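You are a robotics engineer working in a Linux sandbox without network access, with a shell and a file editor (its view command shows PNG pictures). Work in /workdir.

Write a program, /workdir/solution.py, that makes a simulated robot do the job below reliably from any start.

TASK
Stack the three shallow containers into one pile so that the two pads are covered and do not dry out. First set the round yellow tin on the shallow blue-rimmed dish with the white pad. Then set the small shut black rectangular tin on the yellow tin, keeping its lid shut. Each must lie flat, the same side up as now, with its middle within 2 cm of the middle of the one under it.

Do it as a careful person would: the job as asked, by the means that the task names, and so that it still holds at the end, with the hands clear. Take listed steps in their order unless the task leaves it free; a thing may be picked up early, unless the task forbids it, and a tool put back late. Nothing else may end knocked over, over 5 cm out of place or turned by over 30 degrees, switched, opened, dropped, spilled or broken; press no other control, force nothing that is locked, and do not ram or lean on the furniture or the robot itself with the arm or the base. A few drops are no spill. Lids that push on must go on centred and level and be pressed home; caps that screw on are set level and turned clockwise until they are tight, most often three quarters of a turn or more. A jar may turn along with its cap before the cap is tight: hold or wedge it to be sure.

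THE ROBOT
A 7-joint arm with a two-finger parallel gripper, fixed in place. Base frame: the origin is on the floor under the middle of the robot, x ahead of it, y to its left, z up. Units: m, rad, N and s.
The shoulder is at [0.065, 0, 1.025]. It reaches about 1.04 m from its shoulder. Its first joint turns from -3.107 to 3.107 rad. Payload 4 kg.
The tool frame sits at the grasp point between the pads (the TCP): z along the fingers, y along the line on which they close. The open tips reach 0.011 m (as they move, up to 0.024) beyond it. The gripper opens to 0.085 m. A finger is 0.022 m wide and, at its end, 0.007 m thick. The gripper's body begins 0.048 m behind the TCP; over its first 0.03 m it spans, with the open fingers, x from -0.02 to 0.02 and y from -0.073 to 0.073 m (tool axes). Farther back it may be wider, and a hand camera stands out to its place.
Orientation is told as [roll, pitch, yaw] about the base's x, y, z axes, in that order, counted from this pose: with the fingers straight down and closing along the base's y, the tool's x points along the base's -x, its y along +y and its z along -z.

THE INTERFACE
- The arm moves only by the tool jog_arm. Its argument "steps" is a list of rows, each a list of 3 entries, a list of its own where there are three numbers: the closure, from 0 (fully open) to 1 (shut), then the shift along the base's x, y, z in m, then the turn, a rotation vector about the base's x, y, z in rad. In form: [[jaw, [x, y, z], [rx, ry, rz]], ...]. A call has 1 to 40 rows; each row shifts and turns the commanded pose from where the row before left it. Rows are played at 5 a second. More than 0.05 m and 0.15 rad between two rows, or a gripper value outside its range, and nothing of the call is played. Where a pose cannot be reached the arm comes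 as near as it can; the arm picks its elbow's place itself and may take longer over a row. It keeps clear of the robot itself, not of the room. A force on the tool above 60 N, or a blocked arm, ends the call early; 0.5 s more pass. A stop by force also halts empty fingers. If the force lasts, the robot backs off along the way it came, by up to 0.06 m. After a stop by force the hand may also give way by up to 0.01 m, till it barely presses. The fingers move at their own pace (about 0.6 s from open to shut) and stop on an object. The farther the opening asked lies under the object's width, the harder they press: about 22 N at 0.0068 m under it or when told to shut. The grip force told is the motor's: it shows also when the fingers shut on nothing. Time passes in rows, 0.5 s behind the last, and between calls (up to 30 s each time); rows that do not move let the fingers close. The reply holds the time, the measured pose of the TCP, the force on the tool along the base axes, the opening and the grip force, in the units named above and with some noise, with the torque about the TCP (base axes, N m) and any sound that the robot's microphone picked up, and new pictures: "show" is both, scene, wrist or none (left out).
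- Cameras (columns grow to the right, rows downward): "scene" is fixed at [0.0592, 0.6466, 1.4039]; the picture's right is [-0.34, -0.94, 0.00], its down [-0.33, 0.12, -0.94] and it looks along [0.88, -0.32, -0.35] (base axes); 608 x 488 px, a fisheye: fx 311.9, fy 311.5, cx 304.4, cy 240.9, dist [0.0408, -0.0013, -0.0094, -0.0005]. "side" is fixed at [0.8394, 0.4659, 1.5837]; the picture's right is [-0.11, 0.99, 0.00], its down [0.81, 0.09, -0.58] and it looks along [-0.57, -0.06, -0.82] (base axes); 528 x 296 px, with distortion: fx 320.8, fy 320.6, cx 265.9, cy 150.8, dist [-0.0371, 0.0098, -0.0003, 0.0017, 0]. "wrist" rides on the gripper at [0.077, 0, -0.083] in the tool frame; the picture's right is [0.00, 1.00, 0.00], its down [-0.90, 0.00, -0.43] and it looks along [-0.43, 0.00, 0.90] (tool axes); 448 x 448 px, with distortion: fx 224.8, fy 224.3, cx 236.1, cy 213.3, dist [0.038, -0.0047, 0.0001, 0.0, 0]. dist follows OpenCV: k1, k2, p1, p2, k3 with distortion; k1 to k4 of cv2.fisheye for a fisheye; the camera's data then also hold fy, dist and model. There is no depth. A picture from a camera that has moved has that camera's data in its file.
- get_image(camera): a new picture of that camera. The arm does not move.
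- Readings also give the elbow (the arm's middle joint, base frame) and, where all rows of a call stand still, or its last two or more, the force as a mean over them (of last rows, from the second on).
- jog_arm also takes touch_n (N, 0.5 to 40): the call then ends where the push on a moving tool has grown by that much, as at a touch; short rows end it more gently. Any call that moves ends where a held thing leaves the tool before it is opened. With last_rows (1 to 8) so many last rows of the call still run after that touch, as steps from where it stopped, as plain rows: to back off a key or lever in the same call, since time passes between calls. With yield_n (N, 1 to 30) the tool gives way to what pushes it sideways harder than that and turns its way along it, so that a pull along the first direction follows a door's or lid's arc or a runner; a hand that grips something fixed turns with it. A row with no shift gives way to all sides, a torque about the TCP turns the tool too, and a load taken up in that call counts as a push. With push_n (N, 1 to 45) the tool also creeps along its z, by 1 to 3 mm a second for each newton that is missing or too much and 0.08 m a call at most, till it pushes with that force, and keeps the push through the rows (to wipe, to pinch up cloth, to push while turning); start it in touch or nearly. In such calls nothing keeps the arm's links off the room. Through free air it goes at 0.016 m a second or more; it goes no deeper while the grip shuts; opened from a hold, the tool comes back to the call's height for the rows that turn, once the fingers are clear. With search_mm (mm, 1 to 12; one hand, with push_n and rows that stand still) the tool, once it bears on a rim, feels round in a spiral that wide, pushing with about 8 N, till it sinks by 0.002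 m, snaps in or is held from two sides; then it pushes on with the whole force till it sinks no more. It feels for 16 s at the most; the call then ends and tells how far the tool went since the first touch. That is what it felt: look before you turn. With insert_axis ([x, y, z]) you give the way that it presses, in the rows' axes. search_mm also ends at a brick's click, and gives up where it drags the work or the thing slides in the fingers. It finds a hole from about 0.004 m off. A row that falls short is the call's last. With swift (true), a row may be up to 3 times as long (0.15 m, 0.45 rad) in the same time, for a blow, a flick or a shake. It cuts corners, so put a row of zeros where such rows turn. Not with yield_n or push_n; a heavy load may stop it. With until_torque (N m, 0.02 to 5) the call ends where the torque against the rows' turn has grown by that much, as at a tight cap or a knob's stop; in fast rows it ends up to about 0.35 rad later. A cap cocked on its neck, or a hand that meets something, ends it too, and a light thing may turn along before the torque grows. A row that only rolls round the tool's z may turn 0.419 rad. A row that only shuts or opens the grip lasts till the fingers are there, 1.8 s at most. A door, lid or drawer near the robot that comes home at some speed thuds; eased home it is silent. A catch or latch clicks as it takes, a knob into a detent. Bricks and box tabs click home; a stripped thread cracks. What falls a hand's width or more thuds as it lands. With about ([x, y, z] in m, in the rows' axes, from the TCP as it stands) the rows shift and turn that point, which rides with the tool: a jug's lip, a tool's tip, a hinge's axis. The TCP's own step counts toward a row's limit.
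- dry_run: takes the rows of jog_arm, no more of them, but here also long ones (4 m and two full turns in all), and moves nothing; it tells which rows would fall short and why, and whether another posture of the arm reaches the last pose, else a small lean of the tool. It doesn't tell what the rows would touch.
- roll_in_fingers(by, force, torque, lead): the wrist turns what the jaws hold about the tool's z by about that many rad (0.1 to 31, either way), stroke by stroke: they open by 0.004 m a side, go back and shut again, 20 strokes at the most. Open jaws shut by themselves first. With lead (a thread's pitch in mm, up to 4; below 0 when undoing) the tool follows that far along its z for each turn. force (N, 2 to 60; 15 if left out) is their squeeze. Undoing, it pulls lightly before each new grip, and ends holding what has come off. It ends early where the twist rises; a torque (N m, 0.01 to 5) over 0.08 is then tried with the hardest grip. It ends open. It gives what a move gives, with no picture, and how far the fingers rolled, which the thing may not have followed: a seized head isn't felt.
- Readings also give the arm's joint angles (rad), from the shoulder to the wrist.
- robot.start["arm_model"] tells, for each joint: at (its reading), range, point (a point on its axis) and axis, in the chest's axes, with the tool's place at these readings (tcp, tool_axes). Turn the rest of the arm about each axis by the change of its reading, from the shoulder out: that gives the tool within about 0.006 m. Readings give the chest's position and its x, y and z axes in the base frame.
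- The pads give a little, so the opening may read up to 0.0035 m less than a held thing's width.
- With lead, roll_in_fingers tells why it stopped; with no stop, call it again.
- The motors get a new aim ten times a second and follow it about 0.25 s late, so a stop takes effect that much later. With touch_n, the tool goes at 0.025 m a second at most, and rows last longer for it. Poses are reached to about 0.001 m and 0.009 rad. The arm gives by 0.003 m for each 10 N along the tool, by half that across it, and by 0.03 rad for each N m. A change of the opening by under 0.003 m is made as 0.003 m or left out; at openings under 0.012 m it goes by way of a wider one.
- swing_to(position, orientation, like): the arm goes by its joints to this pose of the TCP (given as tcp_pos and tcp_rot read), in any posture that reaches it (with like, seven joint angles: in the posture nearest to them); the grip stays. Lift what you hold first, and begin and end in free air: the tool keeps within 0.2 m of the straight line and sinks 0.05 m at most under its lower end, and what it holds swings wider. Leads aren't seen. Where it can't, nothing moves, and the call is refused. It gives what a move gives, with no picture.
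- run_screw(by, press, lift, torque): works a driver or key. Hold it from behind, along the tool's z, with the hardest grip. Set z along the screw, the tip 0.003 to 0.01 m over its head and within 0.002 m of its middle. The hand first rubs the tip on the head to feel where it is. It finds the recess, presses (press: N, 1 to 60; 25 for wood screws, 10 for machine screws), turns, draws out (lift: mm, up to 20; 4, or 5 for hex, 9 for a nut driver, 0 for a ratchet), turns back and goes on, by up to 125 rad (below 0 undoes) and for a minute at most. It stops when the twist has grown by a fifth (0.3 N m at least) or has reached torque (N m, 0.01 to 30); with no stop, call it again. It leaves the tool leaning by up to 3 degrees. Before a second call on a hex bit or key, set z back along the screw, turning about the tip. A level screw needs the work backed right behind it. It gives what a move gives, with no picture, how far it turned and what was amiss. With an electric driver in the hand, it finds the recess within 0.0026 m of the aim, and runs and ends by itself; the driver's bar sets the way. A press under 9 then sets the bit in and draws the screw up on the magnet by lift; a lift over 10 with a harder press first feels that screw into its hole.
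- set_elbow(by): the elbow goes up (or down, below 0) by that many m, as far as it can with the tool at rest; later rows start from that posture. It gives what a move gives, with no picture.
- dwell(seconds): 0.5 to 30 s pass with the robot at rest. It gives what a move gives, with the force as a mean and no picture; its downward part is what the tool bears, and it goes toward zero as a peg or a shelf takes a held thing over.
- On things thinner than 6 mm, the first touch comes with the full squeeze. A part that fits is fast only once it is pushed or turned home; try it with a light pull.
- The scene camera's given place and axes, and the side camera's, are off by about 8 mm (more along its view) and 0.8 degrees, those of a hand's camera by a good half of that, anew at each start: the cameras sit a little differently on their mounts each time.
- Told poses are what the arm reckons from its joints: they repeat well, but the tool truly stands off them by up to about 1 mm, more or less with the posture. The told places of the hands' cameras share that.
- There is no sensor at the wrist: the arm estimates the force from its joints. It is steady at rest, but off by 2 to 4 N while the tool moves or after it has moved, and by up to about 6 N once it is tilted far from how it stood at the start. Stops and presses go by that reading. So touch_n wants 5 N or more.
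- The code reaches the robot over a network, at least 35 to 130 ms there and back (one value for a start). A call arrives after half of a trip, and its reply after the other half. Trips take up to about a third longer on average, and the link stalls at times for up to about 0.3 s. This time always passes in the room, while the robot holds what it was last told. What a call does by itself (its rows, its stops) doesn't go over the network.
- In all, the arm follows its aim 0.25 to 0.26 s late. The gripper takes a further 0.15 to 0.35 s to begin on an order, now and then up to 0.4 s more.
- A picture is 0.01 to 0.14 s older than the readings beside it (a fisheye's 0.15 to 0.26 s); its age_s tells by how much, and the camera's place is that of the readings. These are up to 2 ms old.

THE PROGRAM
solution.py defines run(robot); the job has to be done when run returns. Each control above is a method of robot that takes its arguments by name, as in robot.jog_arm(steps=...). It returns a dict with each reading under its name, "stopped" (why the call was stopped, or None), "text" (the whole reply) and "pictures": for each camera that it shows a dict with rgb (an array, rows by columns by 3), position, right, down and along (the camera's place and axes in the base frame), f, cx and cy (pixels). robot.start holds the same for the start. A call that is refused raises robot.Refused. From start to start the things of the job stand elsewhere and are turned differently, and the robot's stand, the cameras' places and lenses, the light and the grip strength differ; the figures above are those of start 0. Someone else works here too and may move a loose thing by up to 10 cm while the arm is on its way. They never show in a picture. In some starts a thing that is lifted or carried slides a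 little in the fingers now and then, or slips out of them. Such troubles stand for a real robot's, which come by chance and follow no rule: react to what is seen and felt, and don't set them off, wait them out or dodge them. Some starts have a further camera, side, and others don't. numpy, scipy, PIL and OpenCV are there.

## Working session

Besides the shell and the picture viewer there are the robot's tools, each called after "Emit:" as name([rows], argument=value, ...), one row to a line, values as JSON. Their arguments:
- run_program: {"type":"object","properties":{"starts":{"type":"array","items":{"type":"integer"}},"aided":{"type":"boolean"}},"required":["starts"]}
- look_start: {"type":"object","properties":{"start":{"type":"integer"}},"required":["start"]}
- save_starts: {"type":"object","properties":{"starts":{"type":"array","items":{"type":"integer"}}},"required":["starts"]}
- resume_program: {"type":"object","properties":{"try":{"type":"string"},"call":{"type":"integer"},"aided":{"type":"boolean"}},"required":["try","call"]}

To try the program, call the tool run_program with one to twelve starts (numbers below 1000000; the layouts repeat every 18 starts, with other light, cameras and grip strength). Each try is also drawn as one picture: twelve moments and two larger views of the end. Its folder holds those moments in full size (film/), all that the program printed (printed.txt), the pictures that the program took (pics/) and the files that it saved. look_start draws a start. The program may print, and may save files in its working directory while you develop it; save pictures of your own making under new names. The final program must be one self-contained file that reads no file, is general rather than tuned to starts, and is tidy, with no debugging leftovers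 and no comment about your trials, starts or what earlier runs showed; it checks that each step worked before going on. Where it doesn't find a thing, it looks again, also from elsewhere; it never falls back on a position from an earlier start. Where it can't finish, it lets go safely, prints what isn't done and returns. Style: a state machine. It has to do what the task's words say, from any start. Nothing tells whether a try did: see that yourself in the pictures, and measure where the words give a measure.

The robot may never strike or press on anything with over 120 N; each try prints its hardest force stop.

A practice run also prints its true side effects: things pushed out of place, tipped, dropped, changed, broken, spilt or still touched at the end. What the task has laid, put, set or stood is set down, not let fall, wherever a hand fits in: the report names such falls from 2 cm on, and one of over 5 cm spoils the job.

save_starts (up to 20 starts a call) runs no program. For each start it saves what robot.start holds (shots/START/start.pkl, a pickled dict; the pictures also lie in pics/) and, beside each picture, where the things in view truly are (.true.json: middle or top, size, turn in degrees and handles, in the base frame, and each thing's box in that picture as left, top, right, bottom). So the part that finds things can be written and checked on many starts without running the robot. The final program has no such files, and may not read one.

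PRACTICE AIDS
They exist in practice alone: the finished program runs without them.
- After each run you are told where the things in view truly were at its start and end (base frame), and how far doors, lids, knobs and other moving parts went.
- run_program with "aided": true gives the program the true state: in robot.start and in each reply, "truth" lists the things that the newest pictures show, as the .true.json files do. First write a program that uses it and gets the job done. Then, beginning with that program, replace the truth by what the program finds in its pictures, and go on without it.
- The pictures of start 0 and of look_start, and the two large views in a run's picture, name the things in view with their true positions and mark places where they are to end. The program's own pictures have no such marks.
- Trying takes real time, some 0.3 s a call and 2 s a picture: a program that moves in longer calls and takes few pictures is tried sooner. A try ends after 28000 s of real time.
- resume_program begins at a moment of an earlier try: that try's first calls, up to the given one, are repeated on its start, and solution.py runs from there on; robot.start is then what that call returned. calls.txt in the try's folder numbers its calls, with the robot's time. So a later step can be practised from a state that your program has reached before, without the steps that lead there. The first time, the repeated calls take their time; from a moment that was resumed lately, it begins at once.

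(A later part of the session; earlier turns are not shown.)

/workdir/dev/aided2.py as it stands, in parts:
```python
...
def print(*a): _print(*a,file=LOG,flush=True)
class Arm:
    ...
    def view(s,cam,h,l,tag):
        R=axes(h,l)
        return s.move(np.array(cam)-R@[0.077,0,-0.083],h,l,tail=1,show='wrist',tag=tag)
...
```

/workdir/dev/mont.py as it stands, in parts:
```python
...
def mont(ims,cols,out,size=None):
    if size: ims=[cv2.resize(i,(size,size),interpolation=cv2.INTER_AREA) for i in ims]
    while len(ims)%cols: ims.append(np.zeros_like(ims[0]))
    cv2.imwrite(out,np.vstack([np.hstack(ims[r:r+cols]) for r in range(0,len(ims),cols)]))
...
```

View /workdir/pics/m.png

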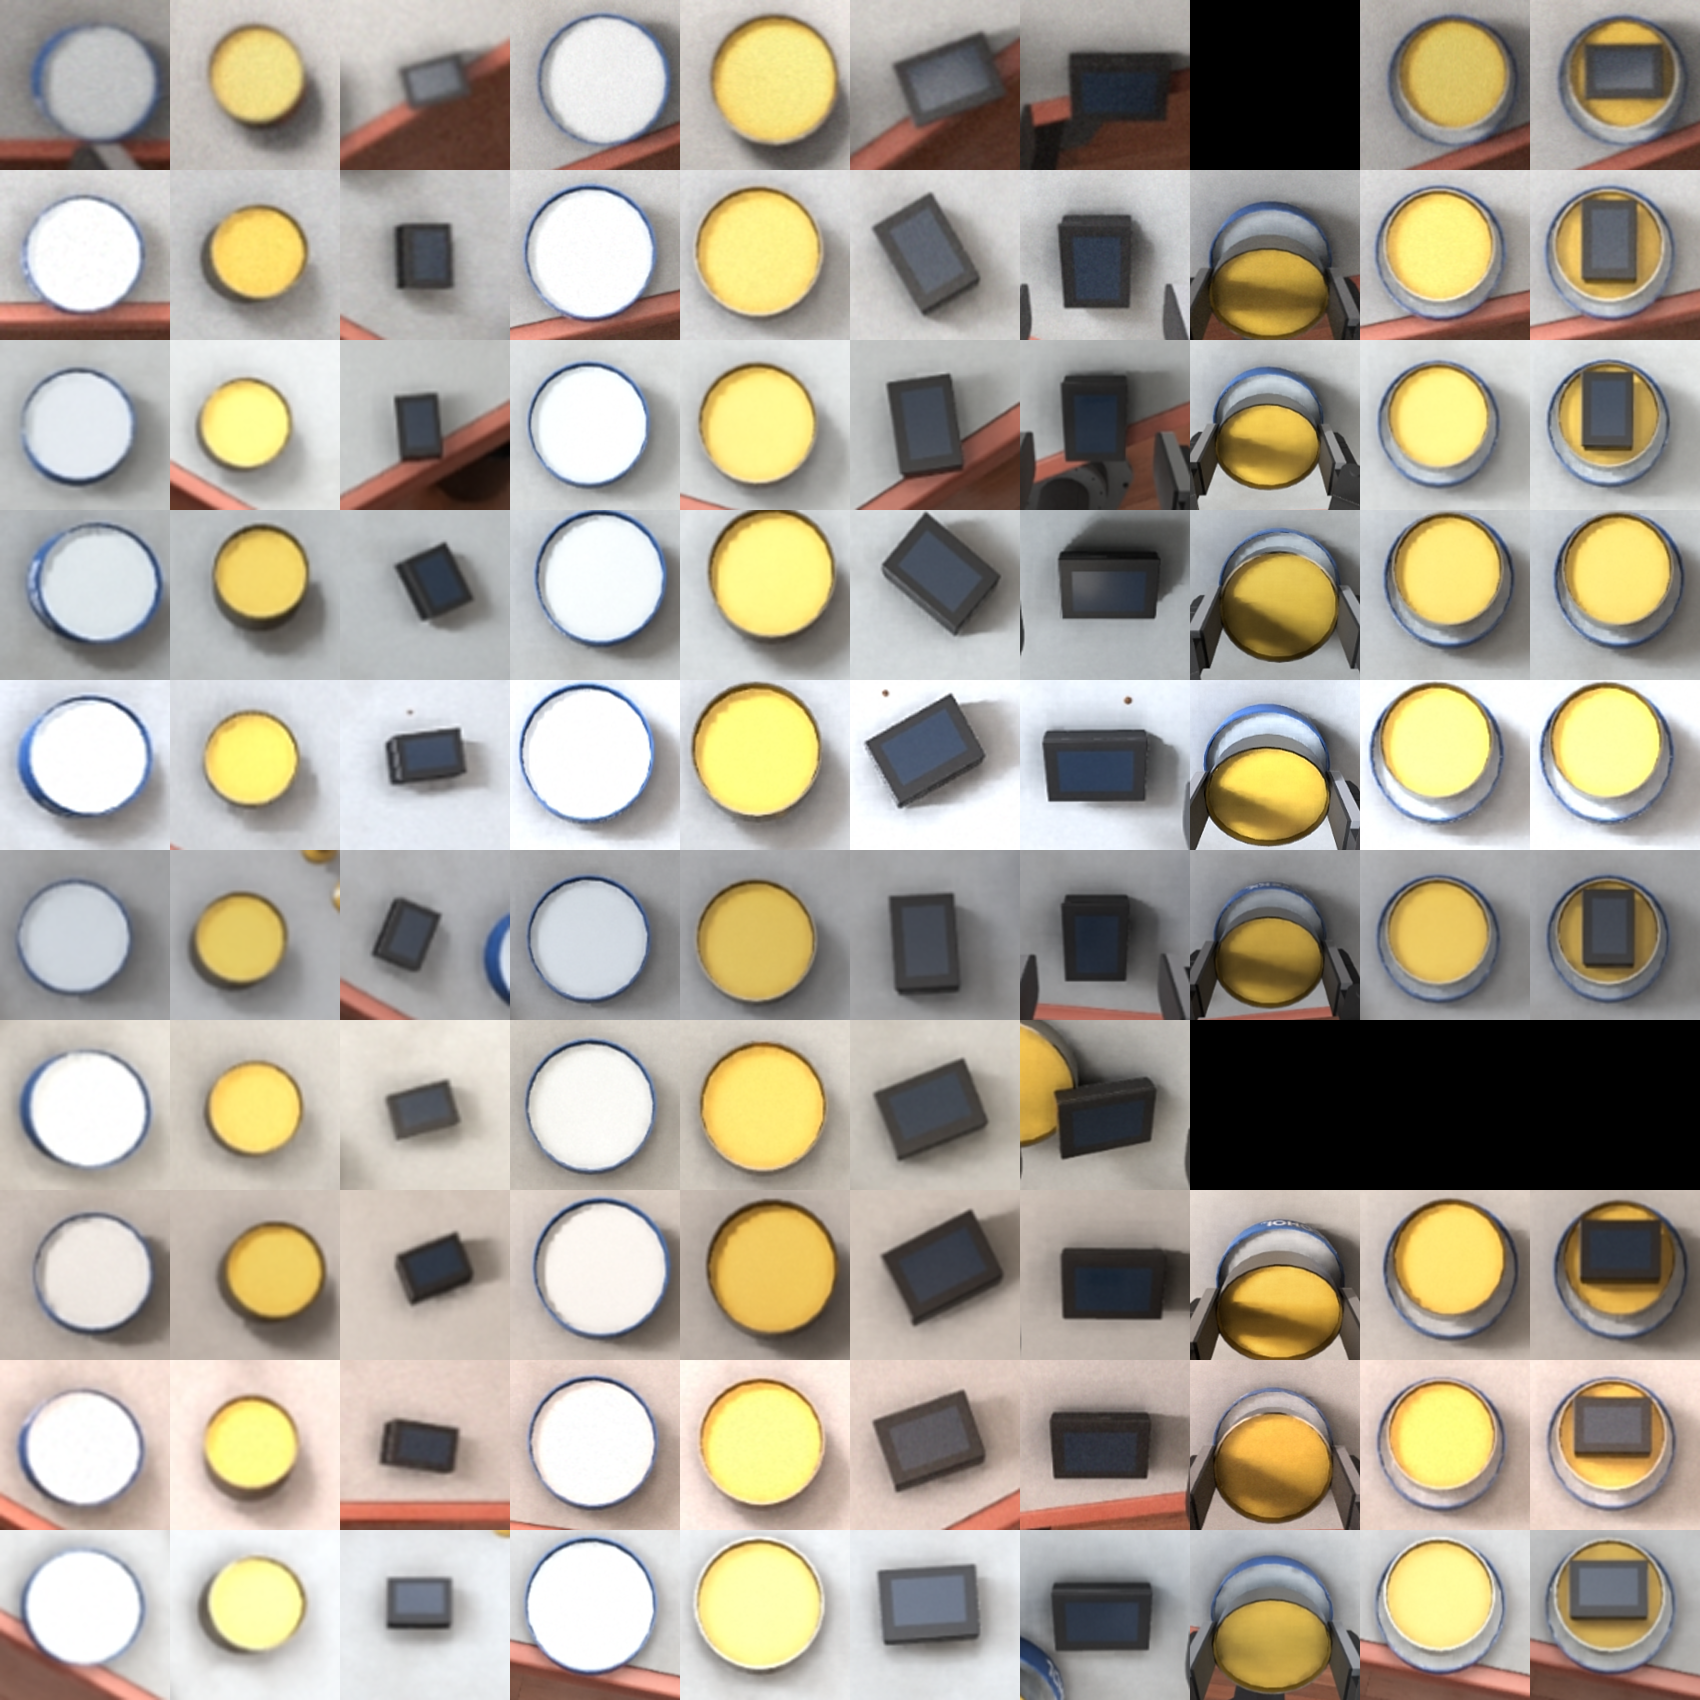

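```bash
mkdir -p /workdir/src; cd /workdir; cat > src/a_head.py <<'EOF'
"""Stack the yellow tin on the blue-rimmed dish, then the black tin on the yellow one.

The things are found with the wrist camera, by fitting their outlines. A state
machine looks at how they lie, moves the one that is out of place and looks
again, so a thing that was moved or has slipped is simply taken up anew.
"""
import itertools
import math
from dataclasses import dataclass

import cv2
import numpy as np
from scipy import ndimage
from scipy.optimize import least_squares
from scipy.spatial.transform import Rotation

UP = np.array([0.0, 0.0, 1.0])

# The robot (m). Tool axes: x toward the camera, y between the pads, z along the fingers.
SHOULDER = np.array([0.065, 0.0, 1.025])
WRIST_TO_TCP = 0.31
EASY_SPAN = 0.70            # shoulder to wrist with the elbow still well bent
FULL_SPAN = 0.725
CAMERA_IN_TOOL = np.array([0.077, 0.0, -0.083])
CAMERA_LEAN = 0.44          # the tool's lean at which the camera looks straight down
FULL_OPENING = 0.085
FINGER_WIDTH = 0.022
FINGER_THICKNESS = 0.007

# The job (m).
USUAL_BENCH_HEIGHT = 0.85   # a first guess; the height is then seen and felt
CENTRED = 0.012             # counts as centred, with room to spare inside the 2 cm
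CARRY_HEIGHT = 0.023        # of a carried thing's underside over the bench
CLEARANCE = 0.012           # between a carried thing and what it is to lie on
TOUCH = 6.0                 # N


@dataclass(frozen=True)
class Shape:
    """A flat round or rectangular container, and how its outline shows in a picture."""
    name: str
    length: float
    width: float
    height: float
    is_round: bool
    colour: str             # the colour map in which it stands out
    contrast: float         # the least step of that map across its outline
    lip: float = 0.0        # if set, only the top inside a lip this wide has the colour


DISH = Shape("blue-rimmed dish", 0.079, 0.079, 0.0115, True, "blue", 0.03)
YELLOW = Shape("yellow tin", 0.063, 0.063, 0.0115, True, "yellow", 0.08, lip=0.0012)
BLACK = Shape("black tin", 0.044, 0.031, 0.0105, False, "dark", 0.10)
THINGS = (DISH, YELLOW, BLACK)


# ---------------------------------------------------------------- geometry

def wrap(angle):
    return (angle + math.pi) % math.tau - math.pi


def way(angle):
    """The level unit vector at this angle from the base's x."""
    return np.array([math.cos(angle), math.sin(angle), 0.0])


def bearing(point):
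    """The direction of a point from the shoulder."""
    return math.atan2(point[1] - SHOULDER[1], point[0] - SHOULDER[0])


def apart(a, b):
    """The level distance between two points or poses."""
    return math.hypot(a[0] - b[0], a[1] - b[1])


def tool_axes(heading, lean):
    """The tool's axes as columns: camera toward the heading, fingers leaning that way too."""
    x = math.cos(lean) * way(heading) + math.sin(lean) * UP
    z = math.sin(lean) * way(heading) - math.cos(lean) * UP
    return np.column_stack([x, np.cross(z, x), z])


def tip_reach(opening):
    """How far the fingertips stand beyond the TCP; they swing forward as they close."""
    return math.sqrt(0.057 ** 2 - (opening / 2 - 0.007) ** 2) - 0.033


def span(tcp, heading, lean):
    """The distance from shoulder to wrist in this pose of the tool."""
    return np.linalg.norm(tcp - WRIST_TO_TCP * tool_axes(heading, lean)[:, 2] - SHOULDER)


def box_corners(x, y, z):
    return np.array(list(itertools.product(x, y, z)))


# A thing's pose is [x, y, z of its middle, tilt about x, tilt about y, yaw].

def pose_axes(pose):
    tilt = Rotation.from_rotvec([pose[3], pose[4], 0.0])
    return (tilt * Rotation.from_rotvec(pose[5] * UP)).as_matrix()


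def tilt_of(pose):
    return math.hypot(pose[3], pose[4])


def placed(points, pose):
    """Points given in a thing's own axes, in the base frame."""
    return points @ pose_axes(pose).T + pose[:3]


def perimeter(shape, count=48):
    """Points round a shape at its middle height, and their outward normals, in its own axes."""
    if shape.is_round:
        normals = np.array([way(a) for a in np.arange(count) * math.tau / count])
        return normals * shape.length / 2, normals
    half = np.array([shape.length, shape.width, 0.0]) / 2
    points, normals = [], []
    for side in np.arange(4) * math.pi / 2:
        for along in np.linspace(-0.8, 0.8, count // 4):
            points.append((way(side) + along * way(side + math.pi / 2)) * half)
            normals.append(way(side))
    return np.array(points), np.array(normals)


def hull_points(shape, margin=0.0):
    """Points whose hull is the shape grown by a margin, in its own axes."""
    signs = np.array([-1.0, 1.0])
    heights = signs * shape.height / 2
    if not shape.is_round:
        return box_corners(signs * (shape.length / 2 + margin), signs * (shape.width / 2 + margin), heights)
    points, normals = perimeter(shape)
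    return np.vstack([points + margin * normals + z * UP for z in heights])


def distance_from(shape, pose, points):
    """The level distance of points from a thing's footprint, negative inside it."""
    offsets = np.asarray(points)[..., :2] - pose[:2]
    if shape.is_round:
        return np.linalg.norm(offsets, axis=-1) - shape.length / 2
    sides = np.column_stack([way(pose[5])[:2], way(pose[5] + math.pi / 2)[:2]])
    beyond = np.abs(offsets @ sides) - np.array([shape.length, shape.width]) / 2
    return np.linalg.norm(np.maximum(beyond, 0), axis=-1) + np.minimum(beyond.max(axis=-1), 0)


EOF
cat > src/b_vision.py <<'EOF'
# ---------------------------------------------------------------- seeing

class View:
    """One picture of the wrist camera, as colour maps, with the hand masked out."""

    def __init__(self, picture, tcp, axes, opening, mount):
        self.picture = picture
        self.mount = mount
        rgb = cv2.GaussianBlur(picture["rgb"].astype(np.float32), (0, 0), 0.6)
        self.rgb = rgb / self.bench_colour(rgb)
        red, green, blue = cv2.split(self.rgb)
        warm = np.minimum(red, green)
        self.maps = {
            "yellow": (warm - blue) / (warm + blue + 0.2),
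            "blue": (blue - red) / (blue + red + 0.2),
            "dark": -red,
        }
        self.clear = np.ones(rgb.shape[:2], np.uint8)
        self.clear[:2] = self.clear[-2:] = self.clear[:, :2] = self.clear[:, -2:] = 0
        for part in self.hand_parts(opening):
            self.clear = self.without(part @ axes.T + tcp, self.clear)

    @staticmethod
    def bench_colour(rgb):
        """The colour of the picture's bright grey parts, which sets white and brightness."""
        pixels = rgb[::4, ::4].reshape(-1, 3)
        high, low = pixels.max(axis=1), pixels.min(axis=1)
        grey = low > 0.7 * high
        if grey.sum() < 100:
            return np.full(3, max(float(np.median(high)), 1.0), np.float32)
        bright = grey & (high >= 0.6 * np.percentile(high[grey], 90))
        return np.maximum(np.median(pixels[bright], axis=0), 1.0)

    @staticmethod
    def hand_parts(opening):
        """Boxes round the gripper's body, fingers and links, in the tool's axes."""
        tip, inner = tip_reach(opening), opening / 2
        yield box_corners((-0.04, 0.036), (-0.045, 0.045), (-0.06, -0.04))
        for side in (-1, 1):
            yield box_corners((-0.014, 0.014), (side * (inner - 0.002), side * (inner + 0.014)),
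                              (tip - 0.04, tip + 0.002))
            yield box_corners((-0.022, 0.022), (side * (inner - 0.012), side * 0.08), (-0.06, tip - 0.038))

    def camera(self, mount=None):
        """The camera's place and axes (as rows), corrected by how it sits on its mount."""
        mount = self.mount if mount is None else mount
        told = np.array([self.picture[key] for key in ("right", "down", "along")])
        return (self.picture["position"] + mount[:3] @ told,
                Rotation.from_rotvec(mount[3:]).as_matrix() @ told)

    def project(self, points, mount=None):
        eye, axes = self.camera(mount)
        local = (points - eye) @ axes.T
        flat = np.clip(local[..., :2] / np.maximum(local[..., 2:], 1e-3), -1.6, 1.6)
        square = (flat ** 2).sum(axis=-1, keepdims=True)
        lens = self.picture
        k1, k2 = lens["dist"][:2]
        return flat * (1 + k1 * square + k2 * square ** 2) * [lens["f"], lens["fy"]] + [lens["cx"], lens["cy"]]

    def pixel_size(self, point):
        return np.linalg.norm(point[:3] - self.camera()[0]) / self.picture["f"]

    def without(self, points, mask):
        """The mask less what the hull of these points covers."""
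        hull = cv2.convexHull(np.round(self.project(points)).astype(np.int32))
        return cv2.fillConvexPoly(mask.copy(), hull, 0)

    def unhidden(self, covers):
        """The pixels that neither the hand nor these (shape, pose) pairs cover."""
        mask = self.clear
        for shape, pose in covers:
            mask = self.without(placed(hull_points(shape, 0.0015), pose), mask)
        return mask


def sample(image, pixels):
    """An image's values at a two-dimensional array of pixel positions; 0 outside it."""
    return cv2.remap(image.astype(np.float32), pixels.astype(np.float32), None, cv2.INTER_LINEAR)


def level_grid(xs, ys, z):
    x, y = np.meshgrid(xs, ys, indexing="ij")
    return np.dstack([x, y, np.full_like(x, z)])


def step_across(shape, inside, outside):
    """How clearly values of a shape's colour map fall from inside it to outside it."""
    if shape.colour == "dark":
        return (inside - outside) / (0.2 - inside - outside)
    return inside - outside


def guesses(view, shape, centre, radius, mask, count):
    """The likeliest flat poses of a shape within a radius of a point, at that point's height."""
    cell, border = 0.002, 26
    ticks = np.arange(-round(radius / cell) - border, round(radius / cell) + border + 1) * cell
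    pixels = view.project(level_grid(centre[0] + ticks, centre[1] + ticks, centre[2] + shape.height / 2))
    colour, seen = sample(view.maps[shape.colour], pixels), sample(mask, pixels) > 0.99

    def moved(image, offset):
        i, j = border + np.round(offset[:2] / cell).astype(int)
        return image[i:i + len(ticks) - 2 * border, j:j + len(ticks) - 2 * border]

    if shape is DISH:
        colour = np.maximum(colour, -0.03)
        inner, insets, outsets = cv2.dilate(colour, np.ones((2, 2))), 0.001, (-0.009, 0.009)
    else:
        inner, insets, outsets = colour, 0.004, (0.006,)
    points, normals = perimeter(shape, 24)
    yaws = [0.0] if shape.is_round else np.arange(12) * math.pi / 12
    scores = []
    for yaw in yaws:
        turn = Rotation.from_rotvec(yaw * UP).as_matrix().T
        total = weight = 0.0
        for point, normal in zip(points @ turn, normals @ turn):
            inside = moved(inner, point - insets * normal)
            outside = np.max([moved(colour, point + out * normal) for out in outsets], axis=0)
            valid = moved(seen, point - insets * normal) & moved(seen, point + outsets[-1] * normal)
            total = total + valid * np.clip(step_across(shape, inside, outside) / (3 * shape.contrast), -0.5, 1)
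            weight = weight + valid
        scores.append(total / np.maximum(0.6 * weight + 0.4 * len(points), 1))
    best, turn = np.max(scores, axis=0), np.argmax(scores, axis=0)
    peaks = np.argwhere((best == ndimage.maximum_filter(best, 9)) & (best > 0.15))
    found = []
    for i, j in sorted(peaks, key=lambda peak: -best[tuple(peak)]):
        pose = np.array([centre[0] + ticks[i + border], centre[1] + ticks[j + border], centre[2], 0, 0,
                         yaws[turn[i, j]]])
        if len(found) < count and apart(pose, centre) < radius and all(apart(pose, p) > 0.012 for p in found):
            found.append(pose)
    return found


class Outline:
    """The edges in a picture that lie near the outline of a shape in a supposed pose."""

    def __init__(self, view, shape, pose, reach, mask):
        self.view = view
        points, normals = perimeter(shape)
        eye = (view.camera()[0] - pose[:3]) @ pose_axes(pose)
        wall_shows = (((eye - points) * normals).sum(axis=1) > 0) & (not shape.lip)
        self.points = points - shape.lip * normals + np.outer(np.where(wall_shows, -0.5, 0.5), shape.height * UP)
        pixels = view.project(placed(self.points, pose))
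        along = view.project(placed(self.points + 1e-4 * np.cross(UP, normals), pose)) - pixels
        along /= np.linalg.norm(along, axis=1, keepdims=True) + 1e-12
        self.normals = np.column_stack([-along[:, 1], along[:, 0]])

        reach = max(reach / view.pixel_size(pose), 2.0)
        offsets = np.arange(-math.ceil(2 * reach) - 3, math.ceil(2 * reach) + 4) / 2
        lines = pixels[:, None] + offsets[:, None] * self.normals[:, None]
        profile = np.mean([sample(view.maps[shape.colour], lines + k * along[:, None]) for k in (-1, 0, 1)], axis=0)
        if shape is DISH:
            profile = np.maximum(profile, -0.03)
        free = ndimage.minimum_filter1d(sample(mask, lines), 7, axis=1)[:, 3:-3] > 0.99
        offsets = offsets[3:-3]
        drop = (profile[:, :-6] - profile[:, 6:]) * free
        peak = np.argmax(drop * np.exp(-0.5 * (offsets / reach) ** 2), axis=1)
        rows = np.arange(len(points))
        near = np.abs(offsets - offsets[peak, None]) <= 2
        weights = near * np.maximum(drop - 0.6 * drop[rows, peak, None], 0) + 1e-12
        self.edges = pixels + self.normals * ((weights * offsets).sum(axis=1) / weights.sum(axis=1))[:, None]
        self.visible = free[:, len(offsets) // 2]
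        step = step_across(shape, profile[rows, peak], profile[rows, peak + 6])
        self.found = self.visible & (step > shape.contrast)

    def misfit(self, pose, mount=None):
        """How many pixels each found edge lies off the outline in this pose."""
        pixels = self.view.project(placed(self.points, pose), mount)
        return ((pixels - self.edges) * self.normals).sum(axis=1)[self.found]


def robust(misfit):
    """Residuals whose squares sum to a loss that far outliers hardly add to."""
    return np.sign(misfit) * np.sqrt(2 * np.log1p((misfit / 0.7) ** 2))


@dataclass
class Sighting:
    pose: np.ndarray
    visible: float          # the share of the outline that is in view
    support: float          # the share of that which has an edge where it should

    @property
    def score(self):
        return self.support * (0.6 + 0.4 * self.visible)


def fit(views, shape, guess, slack, covers=()):
    """Fit a pose to the outlines in these views; slack tells how far each number may stray."""
    masks = [view.unhidden(covers) for view in views]
    slack = np.array(slack, float)
    change = np.zeros(6)
    for reach in (0.007, 0.004, 0.002):
        outlines = [Outline(v, shape, guess + change * slack, reach, m) for v, m in zip(views, masks)]
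        soften = max(1.0, 0.3 * reach / views[0].pixel_size(guess))

        def residuals(c):
            return np.concatenate([robust(o.misfit(guess + c * slack) / soften) for o in outlines] + [c])

        change = least_squares(residuals, change, method="lm", max_nfev=50, xtol=1e-3, ftol=1e-3).x
    pose = guess + change * slack
    outlines = [Outline(v, shape, pose, 0.002, m) for v, m in zip(views, masks)]
    visible = np.concatenate([o.visible for o in outlines])
    close = sum((np.abs(o.misfit(pose)) < max(0.8, 0.001 / o.view.pixel_size(pose))).sum() for o in outlines)
    return Sighting(pose, visible.mean(), close / max(visible.sum(), 1))


def top_colour(view, shape, pose, colour, scale):
    """The median of a colour map on a thing's top, along its outline shrunk to this scale."""
    points = perimeter(shape)[0] * scale + shape.height / 2 * UP
    return float(np.median(sample(view.maps[colour], view.project(placed(points, pose))[None])))


EOF
cat > dev/evalvis.py <<'EOF'
import sys,pickle,glob,time
exec(open('src/a_head.py').read()+open('src/b_vision.py').read())
NAME={DISH:'alcohol pad dish',YELLOW:'oil pad tin',BLACK:'pick tin'}
def mkview(r,mount=np.zeros(6)):
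    R=Rotation.from_euler('xyz',r['tcp_rot']).as_matrix()@np.diag([-1.,1,-1])
    return View(r['pictures']['wrist'],np.array(r['tcp_pos']),R,r['grip_width'],mount)
def tpose(T,s):
    t=T[NAME[s]]; return np.array(list(t['centre'][:2])+[t['foot_top_z'][0]+s.height/2,0,0,math.radians(t['yaw'])])
if __name__=='__main__':
  for d in sorted(glob.glob('runs/00[34]_start*')):
    log=pickle.load(open(d+'/log.pkl','rb'))
    T0={}
    for tag,r,T in log[:5]:
        for k,v in T.items(): T0.setdefault(k,v)
    out={s:[] for s in THINGS}; t0=time.time()
    for tag,r,T in log:
        if tag!='survey': continue
        v=mkview(r); eye=v.camera()[0]
        for s in THINGS:
            c=np.array([eye[0],eye[1],0.85+s.height/2])+0.15*way(bearing(eye))
            tp=tpose(T0,s); good=[];bad=[]
            for k,g in enumerate(guesses(v,s,c,0.42,v.clear,4)):
                f=fit([v],s,g,[.02,.02,.004,0,0,.3*(not s.is_round)])
                (good if apart(f.pose,tp)<0.02 else bad).append((f.score,k))
            out[s].append('%s/%s'%('%.2f(%d)'%max(good) if good else '-','%.2f'%max(bad)[0] if bad else '-'))
    print(d[5:],' | '.join(' '.join(out[s]) for s in THINGS),'%.1fs'%(time.time()-t0))
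EOF
python3 dev/evalvis.py
```

```text
003_start0 0.82(0)/0.17 1.00(0)/- 0.92(0)/0.15 | 1.00(0)/0.29 1.00(0)/0.19 -/0.27 | -/0.27 1.00(0)/0.70 1.00(0)/0.30 1.0s
003_start2 -/- 0.90(0)/0.12 0.88(0)/- | 0.96(0)/0.38 -/0.31 -/0.19 | -/0.58 0.98(0)/0.33 0.60(0)/0.71 0.9s
003_start5 0.92(0)/0.08 1.00(0)/0.23 0.94(0)/0.11 | 1.00(0)/0.29 0.67(0)/0.33 -/0.27 | -/0.58 1.00(0)/0.44 1.00(0)/0.29 0.9s
004_start1 0.58(0)/- 0.85(0)/- 0.88(0)/- | 1.00(0)/0.27 1.00(0)/0.22 0.34(0)/0.19 | 1.00(0)/0.56 1.00(0)/0.23 1.00(0)/0.44 0.9s
004_start10 -/- 0.92(0)/0.08 0.85(0)/0.04 | 1.00(0)/0.26 0.88(0)/0.31 -/0.31 | -/0.46 1.00(0)/0.65 1.00(0)/0.52 1.0s
004_start11 0.77(0)/0.21 0.73(0)/- 0.79(0)/- | 1.00(0)/0.31 -/0.31 -/0.17 | -/0.52 1.00(0)/0.42 1.00(0)/0.40 0.9s
004_start12 0.98(0)/- -/- 0.94(0)/- | 0.96(0)/0.23 0.60(0)/0.22 -/0.27 | -/0.53 1.00(0)/0.21 1.00(0)/0.23 0.8s
004_start13 0.88(0)/- 0.90(0)/- 0.77(0)/0.13 | 1.00(0)/0.25 1.00(0)/0.31 0.65(0)/0.27 | -/0.54 1.00(0)/0.61 1.00(0)/0.49 0.9s
004_start14 0.75(0)/0.23 0.96(0)/- 0.88(0)/- | 1.00(0)/0.27 -/0.33 -/0.27 | 0.83(0)/0.50 0.98(0)/0.45 0.39(1)/0.44 1.0s
004_start3 0.80(0)/0.06 0.96(0)/0.31 0.88(0)/- | 1.00(0)/0.36 1.00(0)/0.29 -/0.31 | -/0.54 0.85(0)/0.65 1.00(0)/0.46 1.1s
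004_start4 0.85(0)/0.10 1.00(0)/- 0.92(0)/0.13 | 0.92(0)/0.23 0.65(0)/0.31 -/0.27 | -/0.44 1.00(0)/0.57 1.00(0)/0.42 1.1s
004_start6 0.85(0)/0.10 0.90(0)/- 0.57(0)/- | 1.00(0)/0.29 0.94(0)/0.49 -/0.34 | -/0.33 1.00(0)/0.50 1.00(0)/0.57 1.0s
004_start7 0.88(0)/0.15 1.00(0)/- 1.00(0)/0.05 | 1.00(0)/0.29 1.00(0)/0.24 -/0.31 | 1.00(0)/0.38 0.98(0)/0.28 1.00(0)/0.52 0.9s
004_start8 0.96(0)/0.28 1.00(0)/- 0.92(0)/0.11 | 1.00(0)/0.35 1.00(0)/0.32 -/0.27 | 0.88(0)/0.40 1.00(0)/0.40 1.00(0)/0.30 0.9s
004_start9 0.60(0)/0.08 0.96(0)/- 0.81(0)/- | 1.00(0)/0.34 1.00(0)/0.17 -/0.27 | -/0.50 -/0.46 1.00(0)/0.62 0.9s
```

```bash
cd /workdir; cat >> src/b_vision.py <<'EOF'
def fit_mount(views, shape, guess):
    """How the camera sits on its mount, from several views of one thing lying flat at a known height."""
    slack = np.array([0.004] * 3 + [0.006] * 3 + [0.02] * 2)
    sightings = [fit([view], shape, guess, [0.02, 0.02, 0.005, 0, 0, 0]) for view in views]
    outlines = [Outline(v, shape, s.pose, 0.002, v.clear) for v, s in zip(views, sightings)]

    def misfits(change):
        mount, shift = np.split(change * slack, [6])
        pose = guess + np.pad(shift, (0, 4))
        return [outline.misfit(pose, mount) for outline in outlines]

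    change = least_squares(lambda c: np.concatenate(misfits(c) + [c]), np.zeros(8)).x
    change = least_squares(lambda c: np.concatenate([robust(m) for m in misfits(c)] + [c]), change).x
    agreement = min((np.abs(m) < 1.0).sum() / len(o.points) for m, o in zip(misfits(change), outlines))
    return (change * slack)[:6], agreement


EOF
cat > dev/evalclose.py <<'EOF'
exec(open('dev/evalvis.py').read().split("if __name__")[0])
np.set_printoptions(precision=1,suppress=True,linewidth=200)
from collections import defaultdict
st=defaultdict(list)
for d in sorted(glob.glob('runs/004_start*')):
    log=pickle.load(open(d+'/log.pkl','rb'))
    cal=[(r,T) for tag,r,T in log if tag=='cal']
    p=tpose(cal[0][1],YELLOW)
    cal+=[(r,T) for tag,r,T in log if tag in('look oil pad tin',) and apart(tpose(T,YELLOW),p)<0.001][:1]
    cal+=[(r,T) for tag,r,T in log if tag in('hover',) and apart(tpose(T,YELLOW),p)<0.001][:1]
    m,ag=fit_mount([mkview(r) for r,T in cal],YELLOW,p)
    print(d[5:],len(cal),m[:3]*1000,np.degrees(m[3:]),'%.2f'%ag)
    for tag,r,T in log:
        if tag in('survey','start','lost'): continue
        v=mkview(r,m); P={s:tpose(T,s) for s in THINGS}
        held=None
        if r['grasp_force']>5: held=YELLOW if r['grip_width']>0.055 else BLACK
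        for s in THINGS:
            if T[NAME[s]]['tilt']>3: continue
            if apart(P[s],r['tcp_pos'])>0.10: continue
            cov=[(o,P[o]) for o in THINGS if P[o][2]>P[s][2]+0.005]
            gs=guesses(v,s,P[s][:3],0.12,v.unhidden(cov),3)
            fs=[fit([v],s,g,[.02,.02,0.0 if (held and s is not held) else .01,0,0,.3*(not s.is_round)],cov) for g in gs]
            good=[f for f in fs if apart(f.pose,P[s])<0.012]; bad=[f.score for f in fs if apart(f.pose,P[s])>=0.012]
            key=(s.name,('held' if s is held else tag.split()[0] if tag[:5] in('carry','hover','check') else 'look' if not held else 'other')+(' cov' if cov and apart(cov[0][1],P[s])<0.1 else ''))
            if good:
                f=max(good,key=lambda f:f.score); e=(f.pose-P[s])
                ft=fit([v],s,f.pose,[.02,.02,.01,.15,.15,.3*(not s.is_round)],cov)
                win=top_colour(v,s,f.pose,'blue',0.4)-top_colour(v,s,f.pose,'blue',0.88)
                st[key].append([apart(f.pose,P[s])*1000,e[2]*1000,math.degrees(wrap(2*e[5])/2)*(not s.is_round),f.visible*100,f.support*100,f.score*100,max(bad+[0])*100,math.degrees(tilt_of(ft.pose)),win*100])
            else: st[key].append([np.nan]*6+[max(bad+[0])*100]+[np.nan]*2)
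print('cols: xy z yaw vis sup score bad tilt win')
for k in sorted(st):
    a=np.array(st[k]); 
    if np.isnan(a[:,0]).all(): print(k,len(a),'all miss'); continue
    print(k,len(a),'miss',np.isnan(a[:,0]).sum(),'\n    min',np.nanmin(a,0).round(1).tolist(),' med',np.nanmedian(a,0).round(1).tolist(),' max',np.nanmax(a,0).round(1).tolist())
EOF
python3 dev/evalclose.py
```

```text
004_start1 3 [ 3.8 -2.7  7.1] [-0.1  0.  -0. ] 1.00
004_start10 4 [ 0.9 -1.4  1.6] [-0.2 -0.   0.1] 0.79
004_start11 3 [-4.5 -1.8  7.1] [ 0.1 -0.1  0.1] 1.00
004_start12 4 [0.8 0.2 4.4] [-0.5 -0.2  0.1] 0.79
004_start13 4 [1.9 0.3 6.7] [ 0.1 -0.2 -0.3] 1.00
004_start14 4 [ 0.4  1.7 10.9] [ 0.  -0.2 -0.2] 0.79
004_start3 3 [ 3.1  3.1 -6. ] [-0.4 -0.  -0. ] 1.00
004_start4 4 [-2.6  4.3  6.7] [ 0.2 -0.1  0.2] 0.83
004_start6 4 [ 4.1  1.4 11.5] [-0.3 -0.2 -0. ] 1.00
004_start7 4 [ 2.3 -2.4 -5.2] [-0.2 -0.5 -0.2] 0.96
004_start8 3 [ 0.8 -4.7  7.9] [-0.5 -0.1 -0.1] 1.00
004_start9 3 [-3.  -3.1 15.8] [-0.3  0.  -0. ] 0.94
cols: xy z yaw vis sup score bad tilt win
('black tin', 'carry0') 1 miss 0 
    min [2.0, -4.9, 0.8, 77.1, 97.3, 88.4, 42.8, 6.0, 17.6]  med [2.0, -4.9, 0.8, 77.1, 97.3, 88.4, 42.8, 6.0, 17.6]  max [2.0, -4.9, 0.8, 77.1, 97.3, 88.4, 42.8, 6.0, 17.6]
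('black tin', 'carry0 cov') 3 miss 2 
    min [3.1, -5.5, -0.6, 66.7, 100.0, 86.7, 29.1, 1.8, 14.6]  med [3.1, -5.5, -0.6, 66.7, 100.0, 86.7, 29.1, 1.8, 14.6]  max [3.1, -5.5, -0.6, 66.7, 100.0, 86.7, 51.2, 1.8, 14.6]
('black tin', 'carry1 cov') 1 miss 0 
    min [4.8, 0.0, -1.1, 25.0, 100.0, 70.0, 47.9, 0.0, 19.4]  med [4.8, 0.0, -1.1, 25.0, 100.0, 70.0, 47.9, 0.0, 19.4]  max [4.8, 0.0, -1.1, 25.0, 100.0, 70.0, 47.9, 0.0, 19.4]
('black tin', 'held') 45 miss 1 
    min [1.5, -11.8, -89.8, 25.0, 28.6, 22.1, 0.0, 0.0, 2.6]  med [5.0, -5.6, -0.1, 43.8, 95.8, 68.2, 29.2, 0.2, 6.4]  max [11.6, 1.2, 90.0, 68.8, 100.0, 78.3, 61.5, 4.4, 26.1]
('black tin', 'held cov') 2 miss 0 
    min [1.4, -6.4, -0.4, 25.0, 100.0, 70.0, 0.0, 0.0, 6.0]  med [3.5, -2.7, -0.1, 35.4, 100.0, 74.2, 13.3, 0.1, 7.9]  max [5.7, 1.0, 0.1, 45.8, 100.0, 78.3, 26.7, 0.1, 9.8]
('black tin', 'hover') 17 miss 1 
    min [0.4, -12.7, -0.5, 100.0, 70.8, 70.8, 0.0, 0.6, 5.9]  med [2.4, -5.3, 0.0, 100.0, 94.8, 94.8, 31.2, 1.9, 17.1]  max [3.9, -1.8, 0.7, 100.0, 100.0, 100.0, 67.5, 18.7, 25.9]
('black tin', 'hover cov') 2 miss 0 
    min [2.6, -6.3, -0.4, 100.0, 93.8, 93.8, 41.0, 0.5, 14.0]  med [3.2, -6.0, -0.3, 100.0, 96.9, 96.9, 43.4, 1.3, 15.3]  max [3.9, -5.7, -0.2, 100.0, 100.0, 100.0, 45.8, 2.1, 16.7]
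('black tin', 'look') 18 miss 0 
    min [0.2, -8.2, -3.4, 41.7, 66.7, 62.3, 12.5, 0.2, 2.8]  med [2.5, -5.5, 0.2, 83.3, 86.6, 79.2, 28.4, 7.5, 11.9]  max [8.5, 7.3, 89.3, 100.0, 100.0, 100.0, 65.0, 16.0, 39.5]
('black tin', 'look cov') 1 miss 0 
    min [8.4, 1.0, -0.2, 14.6, 100.0, 65.8, 64.2, 0.1, -0.1]  med [8.4, 1.0, -0.2, 14.6, 100.0, 65.8, 64.2, 0.1, -0.1]  max [8.4, 1.0, -0.2, 14.6, 100.0, 65.8, 64.2, 0.1, -0.1]
('black tin', 'other') 1 all miss
('black tin', 'other cov') 1 all miss
('blue-rimmed dish', 'carry0') 3 miss 0 
    min [1.6, -1.8, -0.0, 10.4, 88.9, 64.2, 4.4, 1.1, -2.5]  med [2.9, -0.5, 0.0, 37.5, 100.0, 66.7, 9.7, 1.5, -1.7]  max [6.6, 0.7, -0.0, 89.6, 100.0, 95.8, 18.8, 5.2, -0.4]
('blue-rimmed dish', 'carry0 cov') 27 miss 2 
    min [0.5, -2.5, 0.0, 18.8, 68.8, 50.4, 0.0, 0.7, -44.6]  med [1.9, 0.0, 0.0, 41.7, 95.7, 75.7, 0.0, 3.3, -22.3]  max [5.4, 3.5, 0.0, 91.7, 100.0, 96.7, 30.0, 23.5, 0.8]
('blue-rimmed dish', 'carry1 cov') 20 miss 0 
    min [0.4, 0.0, 0.0, 41.7, 66.7, 51.7, 0.0, 1.1, -42.7]  med [1.0, 0.0, 0.0, 44.8, 100.0, 76.7, 0.0, 4.1, -13.6]  max [3.3, 0.0, 0.0, 52.1, 100.0, 80.8, 9.5, 14.1, -0.5]
('blue-rimmed dish', 'hover cov') 2 miss 0 
    min [1.7, -0.4, 0.0, 31.2, 93.1, 67.7, 4.2, 3.9, -45.5]  med [2.2, -0.3, 0.0, 45.8, 93.2, 73.0, 13.4, 7.0, -22.4]  max [2.7, -0.2, 0.0, 60.4, 93.3, 78.4, 22.6, 10.1, 0.7]
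('blue-rimmed dish', 'look') 5 miss 0 
    min [2.5, -0.4, 0.0, 41.7, 97.0, 76.7, 6.5, 1.1, -1.5]  med [4.0, 0.8, 0.0, 68.8, 100.0, 85.8, 20.5, 2.6, -0.3]  max [4.2, 2.2, 0.0, 87.5, 100.0, 95.0, 62.5, 5.2, 0.8]
('blue-rimmed dish', 'look cov') 22 miss 0 
    min [0.1, -2.9, 0.0, 31.2, 58.3, 46.7, 0.0, 0.5, -46.9]  med [1.1, 0.7, 0.0, 41.7, 100.0, 75.8, 0.0, 4.5, -28.0]  max [3.8, 8.1, 0.0, 66.7, 100.0, 86.7, 8.0, 15.8, 18.7]
('blue-rimmed dish', 'other cov') 4 miss 1 
    min [1.8, 0.0, 0.0, 18.8, 93.1, 67.5, 0.0, 2.9, -45.2]  med [2.3, 0.0, 0.0, 37.5, 94.4, 70.8, 0.0, 3.6, -43.6]  max [2.5, 0.0, 0.0, 60.4, 100.0, 78.4, 64.2, 3.9, 0.9]
('yellow tin', 'carry0') 10 miss 1 
    min [1.1, -1.1, 0.0, 79.2, 100.0, 91.7, 0.0, 0.2, -3.0]  med [2.2, 0.7, 0.0, 89.6, 100.0, 95.8, 6.9, 0.5, 5.6]  max [2.7, 1.0, 0.0, 100.0, 100.0, 100.0, 37.5, 2.6, 11.0]
('yellow tin', 'carry0 cov') 10 miss 1 
    min [0.6, 0.0, 0.0, 10.4, 93.3, 64.2, 0.0, 0.0, -2.0]  med [1.3, 0.0, 0.0, 93.8, 100.0, 91.0, 3.1, 1.2, 2.3]  max [5.1, 0.0, 0.0, 100.0, 100.0, 100.0, 33.3, 2.0, 14.7]
('yellow tin', 'carry1') 1 miss 0 
    min [1.0, -0.9, 0.0, 70.8, 97.1, 85.7, 0.0, 1.4, -2.2]  med [1.0, -0.9, 0.0, 70.8, 97.1, 85.7, 0.0, 1.4, -2.2]  max [1.0, -0.9, 0.0, 70.8, 97.1, 85.7, 0.0, 1.4, -2.2]
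('yellow tin', 'carry1 cov') 9 miss 0 
    min [0.3, 0.0, 0.0, 33.3, 36.8, 27.9, 0.0, 1.9, 0.9]  med [0.9, 0.0, 0.0, 41.7, 100.0, 76.7, 0.0, 4.0, 24.1]  max [3.8, 0.0, 0.0, 43.8, 100.0, 77.5, 0.0, 18.4, 34.5]
('yellow tin', 'held') 49 miss 0 
    min [0.1, -4.4, 0.0, 31.2, 100.0, 72.5, 0.0, 0.3, -4.6]  med [0.9, -1.0, 0.0, 33.3, 100.0, 73.3, 0.0, 1.6, -1.1]  max [3.1, 0.8, 0.0, 56.2, 100.0, 82.5, 99.2, 6.6, 8.3]
('yellow tin', 'hover') 23 miss 1 
    min [0.2, -2.3, 0.0, 45.8, 85.4, 78.3, 0.0, 0.3, -3.4]  med [1.1, -0.5, 0.0, 97.9, 100.0, 99.2, 0.0, 1.1, 1.3]  max [3.0, 0.5, 0.0, 100.0, 100.0, 100.0, 69.2, 2.5, 23.3]
('yellow tin', 'look') 18 miss 0 
    min [0.1, -9.0, 0.0, 37.5, 61.1, 45.8, 0.0, 0.3, -7.5]  med [0.8, -0.2, 0.0, 65.6, 100.0, 86.2, 0.0, 1.4, -1.6]  max [10.2, 1.0, 0.0, 100.0, 100.0, 100.0, 10.4, 15.4, 8.4]
('yellow tin', 'look cov') 9 miss 0 
    min [0.7, -7.0, 0.0, 27.1, 52.4, 40.6, 0.0, 0.6, 21.8]  med [1.6, -0.9, 0.0, 31.2, 100.0, 72.5, 0.0, 3.3, 32.4]  max [4.3, 2.4, 0.0, 43.8, 100.0, 75.0, 25.7, 7.5, 50.5]
('yellow tin', 'other') 2 miss 1 
    min [2.0, 0.0, -0.0, 29.2, 100.0, 71.7, 0.0, 1.7, -2.1]  med [2.0, 0.0, 0.0, 29.2, 100.0, 71.7, 8.3, 1.7, -2.1]  max [2.0, 0.0, -0.0, 29.2, 100.0, 71.7, 16.7, 1.7, -2.1]
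('yellow tin', 'other cov') 2 miss 0 
    min [0.6, 0.0, -0.0, 10.4, 100.0, 64.2, 8.5, 0.4, -1.1]  med [1.0, 0.0, 0.0, 55.2, 100.0, 82.1, 17.9, 0.8, 1.2]  max [1.5, 0.0, -0.0, 100.0, 100.0, 100.0, 27.3, 1.2, 3.5]
```

```bash
cd /workdir; cat > dev/ov.py <<'EOF'
exec(open('dev/evalvis.py').read().split("if __name__")[0])
sys.path.insert(0,'dev'); from mont import mont
ims=[]
for d in ['004_start13','004_start3']:
    log=pickle.load(open('runs/'+d+'/log.pkl','rb'))
    cal=[(r,T) for tag,r,T in log if tag=='cal']
    p=tpose(cal[0][1],YELLOW)
    cal+=[(r,T) for tag,r,T in log if tag in('look oil pad tin',) and apart(tpose(T,YELLOW),p)<0.001][:1]
    cal+=[(r,T) for tag,r,T in log if tag in('hover',) and apart(tpose(T,YELLOW),p)<0.001][:1]
    m,ag=fit_mount([mkview(r) for r,T in cal],YELLOW,p)
    sel=[[x for x in log if x[0]=='hover'][-1],[x for x in log if x[0]=='carry1'][0],[x for x in log if x[0]=='carry1'][-1]]
    for tag,r,T in sel:
        v=mkview(r,m); im=cv2.resize(r['pictures']['wrist']['rgb'][:,:,::-1],None,fx=2,fy=2,interpolation=cv2.INTER_CUBIC)
        im=np.clip(255*(im/255.)**0.7,0,255).astype(np.uint8)
        cs,_=cv2.findContours(cv2.resize(v.clear,None,fx=2,fy=2,interpolation=0),cv2.RETR_LIST,cv2.CHAIN_APPROX_NONE); cv2.drawContours(im,cs,-1,(255,0,255),1)
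        for s in THINGS:
            P=tpose(T,s); o=Outline(v,s,P,0.003,v.clear)
            for q in v.project(placed(o.points,P)): cv2.circle(im,tuple(np.round(q*2+.5).astype(int)),1,(0,0,255),-1)
            for q in o.edges[o.found]: cv2.circle(im,tuple(np.round(q*2+.5).astype(int)),1,(0,255,0),-1)
        ims.append(im[280:880,170:770])
mont(ims,3,'pics/m.png')
EOF
python3 dev/ov.py
```

```text
(no output)
```

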